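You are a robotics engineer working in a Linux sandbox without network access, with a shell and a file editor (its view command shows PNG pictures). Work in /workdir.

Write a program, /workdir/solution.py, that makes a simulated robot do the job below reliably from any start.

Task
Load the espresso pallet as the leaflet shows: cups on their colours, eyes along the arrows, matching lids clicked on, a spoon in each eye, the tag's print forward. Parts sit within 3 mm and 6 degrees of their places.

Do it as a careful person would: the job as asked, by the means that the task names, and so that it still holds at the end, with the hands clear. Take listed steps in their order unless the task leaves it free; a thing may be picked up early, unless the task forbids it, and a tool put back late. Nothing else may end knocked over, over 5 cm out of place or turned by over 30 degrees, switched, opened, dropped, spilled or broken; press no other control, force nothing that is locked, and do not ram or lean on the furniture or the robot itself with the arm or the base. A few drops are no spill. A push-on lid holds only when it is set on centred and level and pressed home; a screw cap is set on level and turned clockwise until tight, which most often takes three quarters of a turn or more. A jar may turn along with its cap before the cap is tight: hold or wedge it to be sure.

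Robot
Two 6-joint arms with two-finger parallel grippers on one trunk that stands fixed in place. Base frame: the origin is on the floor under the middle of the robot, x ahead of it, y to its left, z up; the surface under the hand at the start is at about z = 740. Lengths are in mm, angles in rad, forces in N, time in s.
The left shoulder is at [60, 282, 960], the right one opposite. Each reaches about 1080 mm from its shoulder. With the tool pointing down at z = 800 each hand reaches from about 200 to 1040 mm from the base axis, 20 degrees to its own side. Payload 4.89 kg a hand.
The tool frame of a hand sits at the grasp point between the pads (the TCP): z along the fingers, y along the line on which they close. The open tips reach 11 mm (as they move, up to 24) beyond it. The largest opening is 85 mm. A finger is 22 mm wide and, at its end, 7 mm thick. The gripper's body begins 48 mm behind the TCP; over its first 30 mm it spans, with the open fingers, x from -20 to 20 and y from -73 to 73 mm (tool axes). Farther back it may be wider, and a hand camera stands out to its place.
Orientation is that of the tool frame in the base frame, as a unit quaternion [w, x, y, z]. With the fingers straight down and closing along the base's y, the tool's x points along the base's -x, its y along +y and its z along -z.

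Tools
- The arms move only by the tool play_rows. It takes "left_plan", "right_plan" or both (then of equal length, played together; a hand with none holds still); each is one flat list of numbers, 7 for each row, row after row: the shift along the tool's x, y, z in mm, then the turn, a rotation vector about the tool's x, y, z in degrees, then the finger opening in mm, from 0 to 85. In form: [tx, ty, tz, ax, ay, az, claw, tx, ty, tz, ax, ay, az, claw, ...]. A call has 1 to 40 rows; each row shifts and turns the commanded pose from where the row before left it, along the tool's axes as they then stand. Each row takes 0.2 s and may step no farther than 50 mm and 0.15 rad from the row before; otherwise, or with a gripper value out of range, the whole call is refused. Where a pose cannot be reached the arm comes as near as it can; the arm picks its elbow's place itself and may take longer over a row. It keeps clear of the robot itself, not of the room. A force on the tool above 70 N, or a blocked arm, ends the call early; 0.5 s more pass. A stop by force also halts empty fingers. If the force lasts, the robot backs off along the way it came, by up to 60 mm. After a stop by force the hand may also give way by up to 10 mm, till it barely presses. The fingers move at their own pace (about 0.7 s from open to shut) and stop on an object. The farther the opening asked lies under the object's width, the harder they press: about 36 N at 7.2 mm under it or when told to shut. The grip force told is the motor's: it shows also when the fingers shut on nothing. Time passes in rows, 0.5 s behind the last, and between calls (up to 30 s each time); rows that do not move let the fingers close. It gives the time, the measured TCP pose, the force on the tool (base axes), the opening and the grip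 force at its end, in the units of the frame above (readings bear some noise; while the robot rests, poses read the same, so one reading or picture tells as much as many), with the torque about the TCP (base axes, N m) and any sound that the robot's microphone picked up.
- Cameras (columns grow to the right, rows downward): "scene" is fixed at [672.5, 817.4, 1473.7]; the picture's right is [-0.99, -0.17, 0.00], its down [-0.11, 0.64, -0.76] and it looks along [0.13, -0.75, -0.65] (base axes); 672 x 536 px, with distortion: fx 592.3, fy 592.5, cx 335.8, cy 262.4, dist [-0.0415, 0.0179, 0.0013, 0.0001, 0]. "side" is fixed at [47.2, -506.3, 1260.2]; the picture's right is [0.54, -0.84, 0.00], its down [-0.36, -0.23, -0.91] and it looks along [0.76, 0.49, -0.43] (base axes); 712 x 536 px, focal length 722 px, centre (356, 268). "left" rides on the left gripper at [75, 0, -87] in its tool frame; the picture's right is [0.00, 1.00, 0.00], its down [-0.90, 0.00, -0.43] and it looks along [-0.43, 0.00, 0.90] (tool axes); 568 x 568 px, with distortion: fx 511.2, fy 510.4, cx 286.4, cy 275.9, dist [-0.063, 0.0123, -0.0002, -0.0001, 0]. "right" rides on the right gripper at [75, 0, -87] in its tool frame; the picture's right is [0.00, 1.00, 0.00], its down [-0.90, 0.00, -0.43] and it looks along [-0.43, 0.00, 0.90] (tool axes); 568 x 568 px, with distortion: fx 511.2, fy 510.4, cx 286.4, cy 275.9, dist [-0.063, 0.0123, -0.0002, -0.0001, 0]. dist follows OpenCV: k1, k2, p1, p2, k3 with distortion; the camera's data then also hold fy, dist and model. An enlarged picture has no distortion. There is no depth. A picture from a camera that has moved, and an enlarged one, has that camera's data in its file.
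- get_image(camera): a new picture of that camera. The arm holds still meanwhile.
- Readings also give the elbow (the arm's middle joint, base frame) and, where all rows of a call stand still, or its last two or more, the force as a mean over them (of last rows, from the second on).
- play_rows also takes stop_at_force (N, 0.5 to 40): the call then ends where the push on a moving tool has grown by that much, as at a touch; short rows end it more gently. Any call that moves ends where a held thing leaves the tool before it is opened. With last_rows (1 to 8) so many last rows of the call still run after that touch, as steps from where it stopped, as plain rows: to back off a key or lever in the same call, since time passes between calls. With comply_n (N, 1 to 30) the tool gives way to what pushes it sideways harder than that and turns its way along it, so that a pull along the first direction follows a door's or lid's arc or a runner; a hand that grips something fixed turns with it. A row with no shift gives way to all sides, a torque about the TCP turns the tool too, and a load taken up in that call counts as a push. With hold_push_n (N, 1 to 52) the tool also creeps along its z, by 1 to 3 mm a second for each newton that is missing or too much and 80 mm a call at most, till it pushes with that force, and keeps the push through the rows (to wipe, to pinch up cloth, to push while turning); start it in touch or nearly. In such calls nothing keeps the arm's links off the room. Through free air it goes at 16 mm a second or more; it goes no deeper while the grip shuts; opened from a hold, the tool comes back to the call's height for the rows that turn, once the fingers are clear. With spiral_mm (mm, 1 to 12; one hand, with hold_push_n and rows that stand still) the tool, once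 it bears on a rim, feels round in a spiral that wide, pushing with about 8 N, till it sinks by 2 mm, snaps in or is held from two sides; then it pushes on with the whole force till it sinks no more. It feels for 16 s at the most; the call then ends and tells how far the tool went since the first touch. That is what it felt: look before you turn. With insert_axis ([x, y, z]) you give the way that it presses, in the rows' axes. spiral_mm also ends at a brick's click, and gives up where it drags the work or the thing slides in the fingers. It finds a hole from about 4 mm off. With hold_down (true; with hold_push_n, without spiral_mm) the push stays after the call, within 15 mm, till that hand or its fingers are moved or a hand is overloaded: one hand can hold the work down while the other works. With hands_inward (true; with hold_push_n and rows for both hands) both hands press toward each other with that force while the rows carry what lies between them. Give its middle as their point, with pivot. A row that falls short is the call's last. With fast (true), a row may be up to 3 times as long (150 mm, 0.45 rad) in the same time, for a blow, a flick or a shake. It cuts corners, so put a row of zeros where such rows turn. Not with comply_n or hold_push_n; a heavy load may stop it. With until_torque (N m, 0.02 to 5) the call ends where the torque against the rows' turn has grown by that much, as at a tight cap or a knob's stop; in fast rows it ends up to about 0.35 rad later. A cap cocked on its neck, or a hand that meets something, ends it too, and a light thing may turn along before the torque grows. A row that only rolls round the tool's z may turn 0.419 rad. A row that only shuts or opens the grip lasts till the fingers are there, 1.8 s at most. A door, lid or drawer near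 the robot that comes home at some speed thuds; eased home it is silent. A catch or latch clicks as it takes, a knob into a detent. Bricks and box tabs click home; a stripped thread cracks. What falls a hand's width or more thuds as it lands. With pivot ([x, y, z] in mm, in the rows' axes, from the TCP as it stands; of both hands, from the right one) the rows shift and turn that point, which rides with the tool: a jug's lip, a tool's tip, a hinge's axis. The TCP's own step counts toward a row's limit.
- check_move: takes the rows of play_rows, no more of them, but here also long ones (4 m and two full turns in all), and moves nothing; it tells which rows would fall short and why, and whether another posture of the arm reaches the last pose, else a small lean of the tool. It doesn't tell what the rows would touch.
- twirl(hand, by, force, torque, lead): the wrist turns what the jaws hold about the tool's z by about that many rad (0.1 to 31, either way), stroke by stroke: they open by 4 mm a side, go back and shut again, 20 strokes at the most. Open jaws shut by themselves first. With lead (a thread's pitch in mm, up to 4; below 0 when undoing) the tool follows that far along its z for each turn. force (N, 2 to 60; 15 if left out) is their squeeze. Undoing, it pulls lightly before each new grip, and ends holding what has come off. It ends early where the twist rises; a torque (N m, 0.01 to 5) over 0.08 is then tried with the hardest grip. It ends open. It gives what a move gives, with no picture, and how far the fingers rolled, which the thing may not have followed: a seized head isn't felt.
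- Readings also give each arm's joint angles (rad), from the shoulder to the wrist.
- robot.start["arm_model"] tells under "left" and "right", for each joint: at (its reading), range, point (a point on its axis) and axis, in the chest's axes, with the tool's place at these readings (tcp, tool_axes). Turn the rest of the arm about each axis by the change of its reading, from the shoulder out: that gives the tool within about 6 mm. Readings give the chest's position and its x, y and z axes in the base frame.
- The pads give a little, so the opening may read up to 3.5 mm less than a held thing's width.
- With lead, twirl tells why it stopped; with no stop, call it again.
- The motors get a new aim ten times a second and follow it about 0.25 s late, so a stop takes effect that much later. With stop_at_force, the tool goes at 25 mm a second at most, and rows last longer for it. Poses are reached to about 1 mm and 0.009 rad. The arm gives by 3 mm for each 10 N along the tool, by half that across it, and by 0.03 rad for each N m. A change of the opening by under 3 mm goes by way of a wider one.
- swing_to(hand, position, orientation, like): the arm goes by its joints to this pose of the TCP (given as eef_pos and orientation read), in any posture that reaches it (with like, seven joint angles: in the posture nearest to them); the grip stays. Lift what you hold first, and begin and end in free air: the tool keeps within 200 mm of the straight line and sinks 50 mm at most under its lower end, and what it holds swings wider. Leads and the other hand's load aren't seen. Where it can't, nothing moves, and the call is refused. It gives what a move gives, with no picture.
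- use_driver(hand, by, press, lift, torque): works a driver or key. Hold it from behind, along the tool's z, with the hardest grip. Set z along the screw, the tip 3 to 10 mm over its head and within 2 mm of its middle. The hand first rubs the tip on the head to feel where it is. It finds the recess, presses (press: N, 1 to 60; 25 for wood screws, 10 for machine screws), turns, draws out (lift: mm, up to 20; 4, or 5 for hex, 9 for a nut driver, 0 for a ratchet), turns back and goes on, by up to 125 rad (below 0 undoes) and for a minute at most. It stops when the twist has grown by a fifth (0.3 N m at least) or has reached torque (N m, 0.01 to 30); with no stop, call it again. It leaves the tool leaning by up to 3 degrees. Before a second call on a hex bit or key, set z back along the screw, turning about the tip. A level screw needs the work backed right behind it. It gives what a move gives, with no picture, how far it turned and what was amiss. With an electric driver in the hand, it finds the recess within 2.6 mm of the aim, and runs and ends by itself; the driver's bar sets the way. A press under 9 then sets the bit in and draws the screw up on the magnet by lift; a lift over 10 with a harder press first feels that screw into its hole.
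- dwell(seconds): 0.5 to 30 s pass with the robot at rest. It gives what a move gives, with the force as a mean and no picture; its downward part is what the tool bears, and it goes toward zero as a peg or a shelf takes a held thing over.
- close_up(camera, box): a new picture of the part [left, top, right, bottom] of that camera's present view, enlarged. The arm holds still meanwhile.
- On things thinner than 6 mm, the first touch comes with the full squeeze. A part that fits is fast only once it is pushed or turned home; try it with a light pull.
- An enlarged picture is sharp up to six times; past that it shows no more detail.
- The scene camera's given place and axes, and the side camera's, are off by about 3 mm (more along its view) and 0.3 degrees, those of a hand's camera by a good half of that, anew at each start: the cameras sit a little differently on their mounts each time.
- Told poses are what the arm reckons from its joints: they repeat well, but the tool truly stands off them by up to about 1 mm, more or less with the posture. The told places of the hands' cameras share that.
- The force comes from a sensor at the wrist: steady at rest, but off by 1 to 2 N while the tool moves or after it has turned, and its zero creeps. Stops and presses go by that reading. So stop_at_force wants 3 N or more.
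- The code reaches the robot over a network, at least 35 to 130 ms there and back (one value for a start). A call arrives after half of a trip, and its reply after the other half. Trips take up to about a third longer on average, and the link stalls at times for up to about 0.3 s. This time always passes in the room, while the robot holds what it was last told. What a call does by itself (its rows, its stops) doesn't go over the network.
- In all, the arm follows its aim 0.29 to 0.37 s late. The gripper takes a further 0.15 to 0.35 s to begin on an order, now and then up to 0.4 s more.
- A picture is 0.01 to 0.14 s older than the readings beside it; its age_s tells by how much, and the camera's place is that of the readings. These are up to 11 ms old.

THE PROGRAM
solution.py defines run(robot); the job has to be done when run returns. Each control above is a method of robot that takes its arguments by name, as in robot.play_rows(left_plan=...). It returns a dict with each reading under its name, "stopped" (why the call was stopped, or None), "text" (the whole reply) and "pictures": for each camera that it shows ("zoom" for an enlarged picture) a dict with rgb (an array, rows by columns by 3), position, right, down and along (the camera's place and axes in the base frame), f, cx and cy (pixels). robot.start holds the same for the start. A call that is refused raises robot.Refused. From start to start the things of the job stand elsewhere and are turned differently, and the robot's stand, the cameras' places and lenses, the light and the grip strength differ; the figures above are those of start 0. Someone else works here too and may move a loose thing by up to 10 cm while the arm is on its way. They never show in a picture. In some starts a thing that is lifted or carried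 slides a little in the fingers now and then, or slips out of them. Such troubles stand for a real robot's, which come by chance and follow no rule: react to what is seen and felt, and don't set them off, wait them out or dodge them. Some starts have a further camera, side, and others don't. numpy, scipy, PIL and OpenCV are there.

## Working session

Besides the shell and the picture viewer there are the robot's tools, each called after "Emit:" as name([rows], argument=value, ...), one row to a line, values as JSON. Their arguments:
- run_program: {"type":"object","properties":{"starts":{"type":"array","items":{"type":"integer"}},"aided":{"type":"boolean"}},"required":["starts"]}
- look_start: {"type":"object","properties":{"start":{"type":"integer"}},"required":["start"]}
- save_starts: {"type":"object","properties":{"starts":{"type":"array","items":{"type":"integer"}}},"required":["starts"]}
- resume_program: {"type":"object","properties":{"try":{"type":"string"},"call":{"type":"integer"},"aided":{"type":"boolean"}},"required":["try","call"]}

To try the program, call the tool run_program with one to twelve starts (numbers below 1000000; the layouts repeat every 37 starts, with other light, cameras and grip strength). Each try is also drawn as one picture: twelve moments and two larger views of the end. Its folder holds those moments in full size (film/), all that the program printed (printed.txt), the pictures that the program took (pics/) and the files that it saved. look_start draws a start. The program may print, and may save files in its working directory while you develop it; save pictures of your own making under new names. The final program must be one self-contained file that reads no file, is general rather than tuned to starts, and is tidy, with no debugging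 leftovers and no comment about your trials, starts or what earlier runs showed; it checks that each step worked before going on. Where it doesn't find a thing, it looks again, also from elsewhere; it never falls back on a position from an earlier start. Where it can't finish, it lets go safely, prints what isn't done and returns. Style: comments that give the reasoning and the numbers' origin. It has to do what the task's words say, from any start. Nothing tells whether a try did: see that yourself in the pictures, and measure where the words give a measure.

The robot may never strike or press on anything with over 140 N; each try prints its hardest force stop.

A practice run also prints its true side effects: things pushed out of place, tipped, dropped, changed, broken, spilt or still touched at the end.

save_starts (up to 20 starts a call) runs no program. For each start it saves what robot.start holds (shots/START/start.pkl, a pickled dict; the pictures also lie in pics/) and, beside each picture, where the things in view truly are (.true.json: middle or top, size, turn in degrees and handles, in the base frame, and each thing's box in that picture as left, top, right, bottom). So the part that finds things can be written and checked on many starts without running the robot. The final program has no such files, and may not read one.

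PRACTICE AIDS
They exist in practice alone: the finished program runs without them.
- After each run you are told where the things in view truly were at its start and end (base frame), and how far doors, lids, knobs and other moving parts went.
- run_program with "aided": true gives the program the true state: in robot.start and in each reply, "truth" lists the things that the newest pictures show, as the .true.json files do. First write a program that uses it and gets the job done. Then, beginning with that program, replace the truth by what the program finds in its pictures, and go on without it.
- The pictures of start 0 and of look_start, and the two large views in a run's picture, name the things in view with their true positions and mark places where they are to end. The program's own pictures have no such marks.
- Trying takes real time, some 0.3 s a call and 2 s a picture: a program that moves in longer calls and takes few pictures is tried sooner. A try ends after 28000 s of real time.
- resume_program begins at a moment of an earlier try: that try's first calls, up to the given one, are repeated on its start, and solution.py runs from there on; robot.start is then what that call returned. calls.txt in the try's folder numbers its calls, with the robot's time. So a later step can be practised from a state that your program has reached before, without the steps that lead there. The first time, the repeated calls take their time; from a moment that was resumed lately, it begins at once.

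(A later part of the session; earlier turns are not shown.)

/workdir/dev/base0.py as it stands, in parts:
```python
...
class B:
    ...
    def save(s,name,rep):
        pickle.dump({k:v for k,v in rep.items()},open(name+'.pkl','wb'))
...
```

```bash
cd /workdir && sed -n 1,620p solution.py
```

```text
"""Load the espresso pallet in the leaflet's order.

Back cups, their lids, front cups, their lids, four spoons, the tag.

Every part is found by fitting its outline to the hand cameras' pictures. A small planner then
picks the arm and the grip that suit both ends of the move; where none does (a toppled cup, a
part at the end of the reach) the part is set down on the way and taken again. After every move
the part is looked at, and whatever is not in its place is simply moved again.

A part that slips out is searched for. A cup or lid that has landed on its head is turned over
in two steps; a fallen spoon or tag is stood up again by passing it from hand to hand.

Lengths are in mm and poses are 4 x 4 matrices. The sizes of parts, board and gripper were
measured by triangulation in enlarged pictures, those of the arms come from arm_model.
"""
import collections
import contextlib
import functools
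import itertools

import cv2
import numpy as np
from scipy.spatial.transform import Rotation

X, Y, Z = np.eye(3)
ALL_ROUND = range(0, 360, 15)


# ---------------------------------------------------------------- poses and solids

def turn(axis, degrees):
    """The pose that turns about an axis through the origin."""
    return pose(rotation=Rotation.from_rotvec(np.radians(degrees) * unit(axis)).as_matrix())


def pose(position=(0, 0, 0), rotation=None):
    result = np.eye(4)
    result[:3, 3] = position
    if rotation is not None:
        result[:3, :3] = rotation
    return result


def shift(x, y, z):
    return pose((x, y, z))


def inv(frame):
    return np.linalg.inv(frame)


def apply(frame, points):
    return np.asarray(points, float) @ frame[:3, :3].T + frame[:3, 3]


def length(vectors):
    return np.linalg.norm(vectors, axis=-1)


def unit(vectors):
    vectors = np.asarray(vectors, float)
    return vectors / np.maximum(length(vectors), 1e-9)[..., None]


def angle(a, b):
    return np.degrees(np.arccos(np.clip(unit(a) @ unit(b), -1, 1)))


def rotation_vector(frame):
    return Rotation.from_matrix(frame[:3, :3]).as_rotvec()


def rotation_angle(frame):
    return length(rotation_vector(frame))


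def bearing(vector):
    return np.degrees(np.arctan2(vector[1], vector[0]))


def heading(frame):
    return bearing(frame[:3, 0])


def tilt(frame):
    return angle(frame[:3, 2], Z)


def aligned(frame, direction, about=(0, 0, 0)):
    """The frame turned the shortest way, about its own point, till its z has this direction."""
    axis = np.cross(frame[:3, 2], direction)
    centre = pose(apply(frame, about))
    axis = axis if length(axis) > 1e-9 else frame[:3, 0]
    return centre @ turn(axis, angle(frame[:3, 2], direction)) @ inv(centre) @ frame


def blend(a, b, share):
    step = Rotation.from_rotvec(share * rotation_vector(inv(a) @ b)).as_matrix()
    return pose(a[:3, 3] + share * (b[:3, 3] - a[:3, 3]), a[:3, :3] @ step)


def circle(radius, z, count=48):
    a = np.arange(count) * 2 * np.pi / count
    return np.stack([radius * np.cos(a), radius * np.sin(a), np.full(count, float(z))], 1)


def grid(xs, ys, zs):
    return np.stack(np.meshgrid(xs, ys, zs, indexing="ij"), -1).reshape(-1, 3).astype(float)


class Solid:
    """A box (x, y and z ranges) or, with radii, a cone about z; frame places it."""

    def __init__(self, x, y, z, radii=None, frame=None):
        self.low, self.high = np.array([x, y, z], float).T
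        self.radii = radii
        self.frame = np.eye(4) if frame is None else frame
        self.back = inv(self.frame)
        self.centre = apply(self.frame, (self.low + self.high) / 2)
        self.reach = length(self.high - self.low) / 2

    def at(self, frame):
        return Solid(*zip(self.low, self.high), self.radii, frame @ self.frame)

    def radius(self, z):
        share = (z - self.low[2]) / (self.high[2] - self.low[2])
        return self.radii[0] + share * (self.radii[1] - self.radii[0])

    def distance(self, points):
        """Signed distance of each point from the surface."""
        p = apply(self.back, points)
        out = np.maximum(self.low - p, p - self.high)
        if self.radii:
            wall = self.radius(np.clip(p[..., 2], self.low[2], self.high[2]))
            out = np.stack([np.hypot(p[..., 0], p[..., 1]) - wall, out[..., 2]], -1)
        return length(np.maximum(out, 0)) + np.minimum(out.max(-1), 0)

    def hides(self, points, eye, skin=0.35):
        """Which points lie behind it; the skin keeps a solid from hiding its own edges."""
        p = apply(self.back, points)
        way = apply(self.back, eye) - p
        way[np.abs(way) < 1e-9] = 1e-9
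        a, b = (self.low + skin - p) / way, (self.high - skin - p) / way
        first = np.maximum(np.minimum(a, b).max(1), 0)
        last = np.minimum(np.maximum(a, b).min(1), 1)
        hit = first < last
        if self.radii:
            nearest = -(p[:, :2] * way[:, :2]).sum(1) / (way[:, :2] ** 2).sum(1)
            times = np.stack([first, last, np.minimum(np.maximum(nearest, first), last)])
            q = p + times[..., None] * way
            hit &= (np.hypot(q[..., 0], q[..., 1]) < self.radius(q[..., 2]) - skin).any(0)
        return hit

    def corners(self):
        if self.radii:
            points = np.vstack([circle(self.radii[0], self.low[2], 24),
                                circle(self.radii[1], self.high[2], 24)])
        else:
            points = grid(*zip(self.low, self.high))
        return apply(self.frame, points)


class Ball:
    def __init__(self, x, y, z, radius):
        self.centre, self.reach = np.array([x, y, z]), radius

    def distance(self, points):
        return length(points - self.centre) - self.reach


def cone(z, radii, frame=None):
    r = max(radii)
    return Solid((-r, r), (-r, r), z, radii, frame)


def slab(half_x, half_y, z, frame=None):
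    return Solid((-half_x, half_x), (-half_y, half_y), z, None, frame)


# ---------------------------------------------------------------- the parts and the bench

# Cup: origin in the middle of its foot, x toward the eye.
CUP_HEIGHT, CUP_FOOT, CUP_RIM, CUP_WALL = 62.0, 18.85, 26.8, 1.5
BAND = (42.0, 50.0)
EYE_SLOT, EYE_TOP = 38.2, 50.0
CUP_BODY = cone((0, CUP_HEIGHT), (CUP_FOOT, CUP_RIM))
EYE = Solid((32.3, 44), (-8.6, 8.6), (42, EYE_TOP))
EYE_NECK = Solid((24, 32.3), (-6.1, 6.1), (42, EYE_TOP))
# Lid: origin in the middle of its lower edge, which sits 54 mm up the cup once it is home.
LID_RADIUS, LID_SKIRT, LID_DOT, LID_SEAT = 29.9, 10.5, 13.8, 54.0
LID_BODY = cone((0, LID_SKIRT), (LID_RADIUS, LID_RADIUS))
LID_CROWN = cone((LID_SKIRT, 14), (26.4, 25.4))
# Spoon: origin at the handle's end, the bowl bulging toward -y. It hangs by its bowl, 44 mm up.
SPOON_HANDLE, SPOON_BOWL = slab(3, 1, (0, 44)), slab(9.5, 2.6, (44, 70))
SPOON_HANG = 44.0
# The leaflet's view from above shows every bowl with its hollow toward its cup.
SPOON_SEAT = shift(EYE_SLOT, 0, EYE_TOP - SPOON_HANG) @ turn(Z, 90)
# Tag: origin in the middle of its lower edge, the print toward -x.
TAG = slab(1.5, 25, (0, 36))
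SHAPES = {"cup": [CUP_BODY, EYE, EYE_NECK], "lid": [LID_BODY, LID_CROWN],
          "spoon": [SPOON_HANDLE, SPOON_BOWL], "tag": [TAG]}
MIDDLES = {"cup": (0, 0, 31), "lid": (0, 0, 7), "spoon": (0, 0, 35), "tag": (0, 0, 18)}
# The way that a flat part's hollow or print faces.
FACES = {"spoon": Y, "tag": -X}
# What turns a part on its head and leaves its outline much as it was.
UPTURN = {kind: shift(0, 0, height) @ turn(X, 180)
          for kind, height in (("cup", CUP_HEIGHT), ("lid", LID_SKIRT), ("tag", TAG.high[2]))}

# Pallet: origin in the middle of the plate's top, x toward the back. Arrows point outward.
RINGS = {"blue": (56, 45), "orange": (56, -45), "red": (-34, 45), "yellow": (-34, -45)}
RING_RADII, RING_HEIGHT = (27.85, 26.55), 13.2
RING = cone((0, RING_HEIGHT), RING_RADII)
SLOT_PLACE = shift(-95, 0, 0)
SLOT = slab(6.5, 30, (0, 9.8), SLOT_PLACE)
PLATE = slab(105, 100, (-20, 0))
PALLET = [PLATE, SLOT] + [RING.at(shift(x, y, 0)) for x, y in RINGS.values()]
# The board with its holders and the table, in the pallet's frame: all are built together.
BOARD_TOP, TABLE_TOP = -20.0, -28.0
BOARD = Solid((-155, 125), (-335, 335), (TABLE_TOP, BOARD_TOP))
TABLE = Solid((-231, 560), (-700, 700), (TABLE_TOP - 40, TABLE_TOP))
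SPOON_PLACES = [shift(-100, y, BOARD_TOP + 4) for y in (-130, -180, -230, -280)]
SPOON_HOLDER = slab(8.6, 5.8, (-4, SPOON_HANG))
SPOON_HOLDERS = [SPOON_HOLDER.at(place) for place in SPOON_PLACES]
TAG_PLACE = shift(-115, 220, BOARD_TOP)
TAG_HOLDER = slab(6.5, 30, (0, 9.6), TAG_PLACE)
# The bench stands in a corner: wall and door frame to its right, shelves over its back.
ROOM = [Solid((-1500, 590), (-900, -665), (-800, 1500)),
        Solid((215, 590), (-700, 700), (605, 1500))]
# The task gives the table's top as z = 740.
PLATE_HEIGHT = 740 - TABLE_TOP
# Leaflet: origin in the middle of its lower edge; it leans back, 420 wide and 297 long.
LEAFLET_LEAN = shift(0, 0, 5) @ turn(Y, 27)
LEAFLET = Solid((0, 120), (-212, 212), (-5, 300), None, LEAFLET_LEAN)

# Hues in degrees; they move by about 4 degrees with the light.
HUES = {"red": 3, "orange": 22, "yellow": 46, "blue": 212, "green": 106}


def ring_place(colour):
    """Where this colour's cup belongs on the pallet, with its eye along the arrow."""
    x, y = RINGS[colour]
    return shift(x, y, 0) @ turn(Z, 90 * np.sign(y))


# ---------------------------------------------------------------- the hand

DOWN = pose(rotation=np.diag([-1.0, 1.0, -1.0]))
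# The hand camera in the tool frame: columns are the picture's right, its down and its view.
CAMERA = shift(75, 0, -88) @ turn(Y, -25.46) @ turn(Z, 90)


def tip_depth(opening):
    """How far the tips reach beyond the TCP: they ride on 57 mm links, 24 mm out when shut."""
    return np.sqrt(57.15 ** 2 - (opening / 2 - 5.4) ** 2) - 32.6


def finger_solids(opening):
    """Pad, finger and knuckle of both sides, in the tool frame."""
    tip, w = tip_depth(opening), opening / 2
    side = [Solid((-11, 11), (w, w + 7), (tip - 37.5, tip)),
            Solid((-9, 9), (w + 7, w + 14.5), (tip - 38, tip - 8.5)),
            Solid((-17, 17), (w, w + 33), (tip - 56, tip - 39))]
    return side + [solid.at(turn(Z, 180)) for solid in side]


# ---------------------------------------------------------------- pictures

def tint(rgb, colour):
    """How strongly pixels bear this colour: their saturation, faded out at other hues."""
    hsv = cv2.cvtColor(np.ascontiguousarray(rgb, np.float32), cv2.COLOR_RGB2HSV)
    off = np.abs((hsv[..., 0] - HUES[colour] + 180) % 360 - 180)
    # Red, orange and yellow lie only 20 degrees apart; blue and green have room.
    width = 30 if colour in ("blue", "green") else 13
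    gate = np.clip((width - off) / (0.4 * width), 0, 1)
    return hsv[..., 1] * gate * hsv[..., 2] / (hsv[..., 2] + 0.04)


class View:
    """A picture without distortion and its camera; mount corrects a hand camera's told place."""

    def __init__(self, picture, opening=None, mount=None):
        self.f, self.centre = picture["f"], np.array([picture["cx"], picture["cy"]])
        image = np.asarray(picture["rgb"], np.float32) / 255
        self.size = np.array(image.shape[1::-1])
        if "dist" in picture:
            lens = np.array([[self.f, 0, self.centre[0]],
                             [0, picture.get("fy", self.f), self.centre[1]], [0, 0, 1]])
            ideal = lens.copy()
            ideal[1, 1] = self.f
            maps = cv2.initUndistortRectifyMap(lens, np.array(picture["dist"], float), None,
                                               ideal, image.shape[1::-1], cv2.CV_32FC1)
            image = cv2.remap(image, *maps, cv2.INTER_CUBIC, borderMode=cv2.BORDER_REPLICATE)
        self.image = cv2.GaussianBlur(np.clip(image, 0, 1), (0, 0), 0.8)
        axes = np.stack([picture[name] for name in ("right", "down", "along")], 1)
        self.told = pose(picture["position"], Rotation.from_matrix(axes).as_matrix())
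        self.camera = self.told if mount is None else self.told @ mount
        self.eye = self.camera[:3, 3]
        self.tool = self.told @ inv(CAMERA)
        self.fingers = [] if opening is None else [
            solid.at(self.tool) for solid in finger_solids(opening)]
        self.tints = {}

    def local(self, points):
        return (np.asarray(points, float) - self.eye) @ self.camera[:3, :3]

    def project(self, points):
        p = self.local(points)
        return self.f * p[..., :2] / np.maximum(p[..., 2:], 1) + self.centre

    def on_level(self, pixels, z):
        """The points at this height that these pixels show."""
        xy = (np.asarray(pixels, float) - self.centre) / self.f
        ray = np.concatenate([xy, np.ones_like(xy[..., :1])], -1) @ self.camera[:3, :3].T
        return self.eye + ray * ((z - self.eye[2]) / np.minimum(ray[..., 2:], -1e-3))

    def scale(self, point):
        """Pixels to the millimetre at a point."""
        return self.f / max(self.local(point)[2], 1)

    def shows(self, points, others=(), border=3, skin=0.35):
        """Which points lie in the picture and are hidden neither by fingers nor by the others."""
        points = np.atleast_2d(points)
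        pixels = self.project(points)
        seen = ((pixels > border) & (pixels < self.size - border)).all(1)
        for solid in self.fingers:
            seen &= ~solid.hides(points, self.eye, -0.8)
        for solid in others:
            seen &= ~solid.hides(points, self.eye, skin)
        return seen

    def sample(self, pixels):
        pixels = np.ascontiguousarray(pixels, np.float32)
        return cv2.remap(self.image, pixels, None, cv2.INTER_LINEAR,
                         borderMode=cv2.BORDER_REPLICATE)

    def colours(self, points):
        return self.sample(self.project(points)[None])[0]

    def tint(self, colour):
        if colour not in self.tints:
            self.tints[colour] = tint(self.image, colour)
        return self.tints[colour]

    def cover(self, solids):
        """The mask of what these solids cover."""
        mask = np.zeros(self.image.shape[:2], np.uint8)
        for solid in solids:
            paint(mask, self.project(solid.corners()), 1)
        return mask


def paint(canvas, pixels, value):
    """Fill the hull of these pixels."""
    points = np.round(np.clip(pixels, -3000, 3000) * 16).astype(np.int32)
    cv2.fillConvexPoly(canvas, cv2.convexHull(points), value, shift=4)


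# ---------------------------------------------------------------- outlines

# An outline takes the camera's place in a part's frame and gives a list of edges in that frame,
# each as (points, tangents, outward directions, contrast). The contrast says what lies on the
# inner side: a colour, "dark", "bright" or "any".

def line_edge(a, b, outward, contrast, spacing=2.5):
    a, b = np.array(a, float), np.array(b, float)
    count = max(2, int(length(b - a) / spacing))
    points = a + ((np.arange(count) + 0.7) / (count + 0.4))[:, None] * (b - a)
    return points, np.tile(unit(b - a), (count, 1)), np.tile(outward, (count, 1)), contrast


def trimmed(edge, keep):
    return *(values[keep] for values in edge[:3]), edge[3]


def polygon_edges(corners, contrast, spacing=2.5):
    corners = np.array(corners, float)
    return [line_edge(a, b, unit((a + b) / 2 - corners.mean(0)), contrast, spacing)
            for a, b in zip(corners, np.roll(corners, 1, 0))]


def rectangle_edges(half_x, half_y, centre):
    corners = np.multiply([(1, 1, 0), (1, -1, 0), (-1, -1, 0), (-1, 1, 0)], (half_x, half_y, 0))
    return polygon_edges(corners + centre, "any", 1.5)


def circle_edge(radius, z, radial, axial, contrast, keep=slice(None), count=48, centre=(0, 0, 0)):
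    out = circle(1, 0, count)
    return trimmed((circle(radius, z, count) + centre, np.cross(Z, out),
                    radial * out + axial * Z, contrast), keep)


def box_edges(box, eye, contrast, spacing=2.5, creases=True):
    """A box's edges against the background and, with creases, those between its faces."""
    eye, ends, edges = apply(box.back, eye), (box.low, box.high), []
    for along in range(3):
        i, j = (along + 1) % 3, (along + 2) % 3
        for si, sj in ((0, 0), (0, 1), (1, 0), (1, 1)):
            a, outward = box.low.copy(), np.zeros(3)
            a[i], a[j], outward[i], outward[j] = ends[si][i], ends[sj][j], 2 * si - 1, 2 * sj - 1
            facing = ((eye - a) * outward > 0).sum()
            if facing == 1 or (facing == 2 and creases):
                b = a.copy()
                b[along] = box.high[along]
                edges.append(line_edge(*apply(box.frame, [a, b]), box.frame[:3, :3] @ outward,
                                       contrast if facing == 1 else "any", spacing))
    return edges


def wall_facing(body, eye, count=48):
    """Where round a cone its wall faces the eye."""
    slope = (body.radii[1] - body.radii[0]) / (body.high[2] - body.low[2])
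    normals = circle(1, -slope, count)
    return ((eye - circle(body.radii[0], body.low[2], count)) * normals).sum(1) > 0


def cone_edges(body, eye, colour, spans):
    """A cone's contour: the arcs of both ends, and its two flanks over these heights."""
    wall = wall_facing(body, eye)
    low, high = body.low[2], body.high[2]
    edges = [circle_edge(body.radii[0], low, 1, -1, colour, wall != (eye[2] < low)),
             circle_edge(body.radii[1], high, 1, 1, colour, wall != (eye[2] > high))]
    share = body.radius(eye[2]) / max(np.hypot(eye[0], eye[1]), 1e-6)
    if abs(share) < 1:
        for side in (-1, 1):
            a = np.arctan2(eye[1], eye[0]) + side * np.arccos(share)
            out = np.array([np.cos(a), np.sin(a), 0])
            edges += [line_edge(*(out * body.radius(z) + z * Z for z in span), out, colour, 3.5)
                      for span in spans]
    return edges


def cup_outline(colour):
    """A cup's contour, the two edges of its grey band and the inside of its rim."""
    def outline(eye):
        wall = wall_facing(CUP_BODY, eye)
        edges = cone_edges(CUP_BODY, eye, colour, [(1, BAND[0] - 2), (BAND[1] + 2, 61)])
        for z, way in zip(BAND, (1, -1)):
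            # The band stands 0.9 mm proud, so that corner shows which is the farther from the eye.
            proud = 0.9 if (eye[2] - z) * way > 0 else 0.1
            edges.append(circle_edge(CUP_BODY.radius(z) + proud, z, 0.13 * way, way, colour, wall))
        if eye[2] > CUP_HEIGHT + 10:
            edges.append(circle_edge(CUP_RIM - CUP_WALL, CUP_HEIGHT, -1, 0, colour))
        return edges
    return outline


def eye_outline(eye):
    edges = box_edges(EYE, eye, "any", 2) + box_edges(EYE_NECK, eye, "any", 2)
    # Drop the seam between neck and block, and the neck's root in the band.
    edges = [trimmed(edge, (np.abs(edge[0][:, 1]) > 6) | (edge[0][:, 0] > 33)) for edge in edges]
    if eye[2] > EYE_TOP + 10:
        edges += rectangle_edges(2.7, 4.6, (EYE_SLOT, 0, EYE_TOP))
    return edges


def lid_outline(colour):
    def outline(eye):
        edges = cone_edges(LID_BODY, eye, colour, [(1, LID_SKIRT - 1)])
        if eye[2] > LID_DOT:
            edges.append(circle_edge(2.2, LID_DOT, -1, 0, colour, count=16))
        return edges
    return outline


def lid_creases(eye):
    """The steps in a lid's top. Walls are darker than flats, since the light comes from above."""
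    slope = (circle(1, 0) @ eye - 25) / max(eye[2], 1) * (eye[2] > LID_DOT)
    return [circle_edge(radius, z, 1, 0, contrast, side * slope > 0.15)
            for side, radius, z, contrast in (
                (1, LID_RADIUS, LID_SKIRT, "bright"), (1, 26.1, 11.9, "dark"),
                (1, 25.35, 14.6, "bright"), (-1, 23.55, 14.55, "dark"),
                (-1, 22.85, 13.4, "bright"))]


def spoon_outline(eye):
    """The handle's edges, and the contour of the bowl: half an ellipsoid, cut off at its root."""
    rim = circle(1, 0, 32)[:, (0, 2, 1)] * (9.3, 0, 15)
    bowl = np.vstack([rim * size + (0, y, 55) for size, y in (
        (1, 2.5), (1, 1.4), (0.85, -0.3), (0.6, -1.6), (0.3, -2.3))])
    bowl[:, 2] = np.maximum(bowl[:, 2], 44.5)
    way = unit(bowl.mean(0) - eye)
    across = np.linalg.svd(way[None])[2][1:]
    flat = (bowl - eye) @ across.T / ((bowl - eye) @ way)[:, None]
    ring = bowl[cv2.convexHull(np.float32(1000 * flat), returnPoints=False)[:, 0]]
    middles = (ring + np.roll(ring, 1, 0)) / 2
    contour = middles, unit(ring - middles), unit(middles - bowl.mean(0)), "any"
    # Seen along the spoon, the bowl hides the handle's last third.
    shown = 30 if way[2] < -0.6 else 43
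    return [trimmed(contour, middles[:, 2] > 44.6)] + [
        trimmed(edge, edge[0][:, 2] < shown)
        for edge in box_edges(SPOON_HANDLE, eye, "any", 1.5, creases=False)]


def holder_outline(eye):
    return box_edges(SPOON_HOLDER, eye, "any", 1.5) + rectangle_edges(4.55, 2.8, (0, 0, SPOON_HANG))


def tag_outline(eye):
    """The black face that the eye sees. The narrow faces catch the light and count as outside."""
    corners = grid([1.5 * np.sign(eye[0])], [-25.15, 25.15], [0.7, 36])
    return polygon_edges(corners[[0, 1, 3, 2]], "dark", 2)


def pallet_outline(eye):
    """The green slot and rings, and the coloured arrows."""
    edges = box_edges(SLOT, eye, "green", 2.5, creases=False)
    for colour, (x, y) in RINGS.items():
        side = np.sign(y)
        edges += polygon_edges([(x - 13, y + 31 * side, 0.3), (x + 13, y + 31 * side, 0.3),
                                (x, y + 52 * side, 0.3)], colour, 4)
        wall = wall_facing(RING, eye - (x, y, 0), 32)
        edges += [circle_edge(RING_RADII[0], 0, 1, -1, "green", wall, 32, (x, y, 0)),
                  circle_edge(RING_RADII[1], RING_HEIGHT, 1, 1, "green", ~wall, 32, (x, y, 0))]
    return edges


def leaflet_outline(eye):
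    corners = [(0, -210, 0), (0, 210, 0), (0, 210, 297), (0, -210, 297)]
    return polygon_edges(apply(LEAFLET_LEAN, corners), "bright", 15)


def tips_outline(eye):
    """The corners of the open fingertips."""
    tip, w, edges = tip_depth(85), 85 / 2, []
    for s in (-1, 1):
        edges += [line_edge((10, s * (w + 1.2), tip - 1.5), (10, s * (w + 6.5), tip - 1.5),
                            (1, 0, 1), "dark", 0.5),
                  line_edge((6, s * (w + 0.7), tip), (-6, s * (w + 0.7), tip),
                            (0, -s, 1), "dark", 1),
                  line_edge((11, s * (w + 7.3), tip - 4), (11, s * (w + 7.3), tip - 13),
                            (1, s, 0), "dark", 1)]
    return edges


def part_outline(part, frame):
    if part.kind == "tag" and abs(frame[2, 0]) > 0.75:
        # A face that is turned up mirrors the light, and may be no darker than the board.
        return lambda eye: box_edges(TAG, eye, "any", 2, creases=False)
    return {"cup": cup_outline(part.colour), "lid": lid_outline(part.colour),
            "spoon": spoon_outline, "tag": tag_outline}[part.kind]


# ---------------------------------------------------------------- fitting outlines

def visible_edges(view, outline, frame, own, others):
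    """The outline's points that the view shows, with tangents, outward ways and contrasts."""
    eye = apply(inv(frame), view.eye)
    edges = outline(eye)
    points, tangents, outward = (np.vstack([edge[k] for edge in edges]) for k in range(3))
    contrasts = np.concatenate([[edge[3]] * len(edge[0]) for edge in edges])
    seen = view.shows(apply(frame, points), others)
    for solid in own:
        seen &= ~solid.hides(points, eye)
    return points[seen], tangents[seen], outward[seen], contrasts[seen]


def match_edges(view, frame, edges, reach):
    """Search across each edge point, reach pixels either way: normals, offsets and strengths."""
    points, tangents, outward, contrasts = edges
    pixels = view.project(apply(frame, points))
    along = unit(view.project(apply(frame, points + 0.2 * tangents)) - pixels)
    normals = along[:, ::-1] * (1, -1)
    out = view.project(apply(frame, points + 0.2 * outward)) - pixels
    normals *= np.where((normals * out).sum(1) < 0, -1, 1)[:, None]
    half = int(np.ceil(reach)) + 2
    line = pixels[:, None] + np.arange(-half, half + 1)[:, None] * normals[:, None]
    rgb = sum(view.sample(line + k * along[:, None]) for k in (-1.5, 0, 1.5)) / 3
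    # Square roots even out light and shade.
    root = np.sqrt(rgb + 0.01)
    step = root[:, :-2] - root[:, 2:]
    strength = length(step)
    for contrast in set(contrasts) - {"any"}:
        k = contrasts == contrast
        if contrast in HUES:
            share = tint(rgb[k], contrast)
            drop = np.maximum(share[:, :-2] - share[:, 2:], 0)
            strength[k] = np.sqrt(strength[k] * drop) * 0.5
        else:
            strength[k] = np.maximum(step[k].sum(-1) * (0.58 if contrast == "bright" else -0.58), 0)
    offsets = np.arange(2 - half, half - 1)
    left, middle, right = strength[:, :-2], strength[:, 1:-1], strength[:, 2:]
    peaks = np.minimum(middle, 0.15) * (middle >= left) * (middle >= right)
    best = np.argmax(peaks / (1 + 2 * (offsets / reach) ** 2), 1)
    rows = np.arange(len(best))
    # Grain alone gives steps of about 0.015.
    weights = np.clip((peaks[rows, best] - 0.018) / 0.025, 0, 1)
    # Roots and tints pull a blurred edge to its darker side, so the plain values place it.
    plain = length(rgb[:, :-2] - rgb[:, 2:])
    best = np.clip(best + np.argmax([plain[rows, best + k] for k in range(3)], 0) - 1,
                   0, len(offsets) - 1)
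    a, b, c = (plain[rows, best + k] for k in range(3))
    fine = np.clip(0.5 * (a - c) / np.minimum(a - 2 * b + c, -1e-6), -0.6, 0.6)
    return normals, offsets[best] + fine, weights


def fit(view, outline, start, doubt, reach, middle=(0, 0, 0), own=(), others=(), axes=None,
        detail=None):
    """Move a pose till its outline lies on the picture's edges, first searching reach mm.

    doubt holds how far the pose may be off, in mm along and degrees about the axes (the base's,
    if none are given); zero locks a motion. detail is a further outline whose edges lie too close
    together for any but the last rounds. Gives the pose, the share of the outline's points that
    were found, and how many were in view.
    """
    axes = np.eye(3) if axes is None else axes[:3, :3]
    doubt = np.maximum(np.array(doubt, float), 1e-3) * np.repeat([1, np.pi / 180], 3)
    frame, total = start, np.zeros(6)
    first = np.clip(reach * view.scale(apply(start, middle)), 2.5, 60)
    for round_, reach in enumerate([*np.geomspace(first, 2.5, 7), 2.5, 2.5]):
        edges = visible_edges(view, outline, frame, own, others)
        count = len(edges[0])
        if count < 4:
            return start, 0.0, 0
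        if detail and round_ > 5:
            more = visible_edges(view, detail, frame, (), others)
            edges = [np.concatenate(pair) for pair in zip(edges, more)]
        normals, offsets, strengths = match_edges(view, frame, edges, reach)
        centre, points = apply(frame, middle), apply(frame, edges[0])
        p = view.local(points)
        pull = np.column_stack([normals, -(normals * p[:, :2]).sum(1) / p[:, 2]])
```

```bash
cd /workdir && cat > t_m41.py <<'EOF'
import sys,glob,os
from PIL import Image, ImageDraw
run=sys.argv[1]
ds=sorted(glob.glob(f'runs/{run}_start*'))
which=int(sys.argv[2]); out=sys.argv[3]
W=400
m=Image.new('RGB',(W*4,W*3))
for i,d in enumerate(ds[:12]):
    ps=sorted(glob.glob(d+'/pics/*.png'),key=lambda p:int(os.path.basename(p).split('_')[0]))
    if which==0:
        p=[q for q in ps if 'zoom' in q][-1]
    else:
        p=[q for q in ps if 'zoom' not in q][-which]
    im=Image.open(p).convert('RGB').resize((W,W))
    ImageDraw.Draw(im).text((4,4),d.split('start')[1]+' '+os.path.basename(p),fill='white')
    m.paste(im,(W*(i%4),W*(i//4)))
m.save(out)
EOF
python t_m41.py 041 0 v/z41.png; python t_m41.py 041 1 v/l41.png; python t_m41.py 041 2 v/m41.png
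```

```text
(no output)
```

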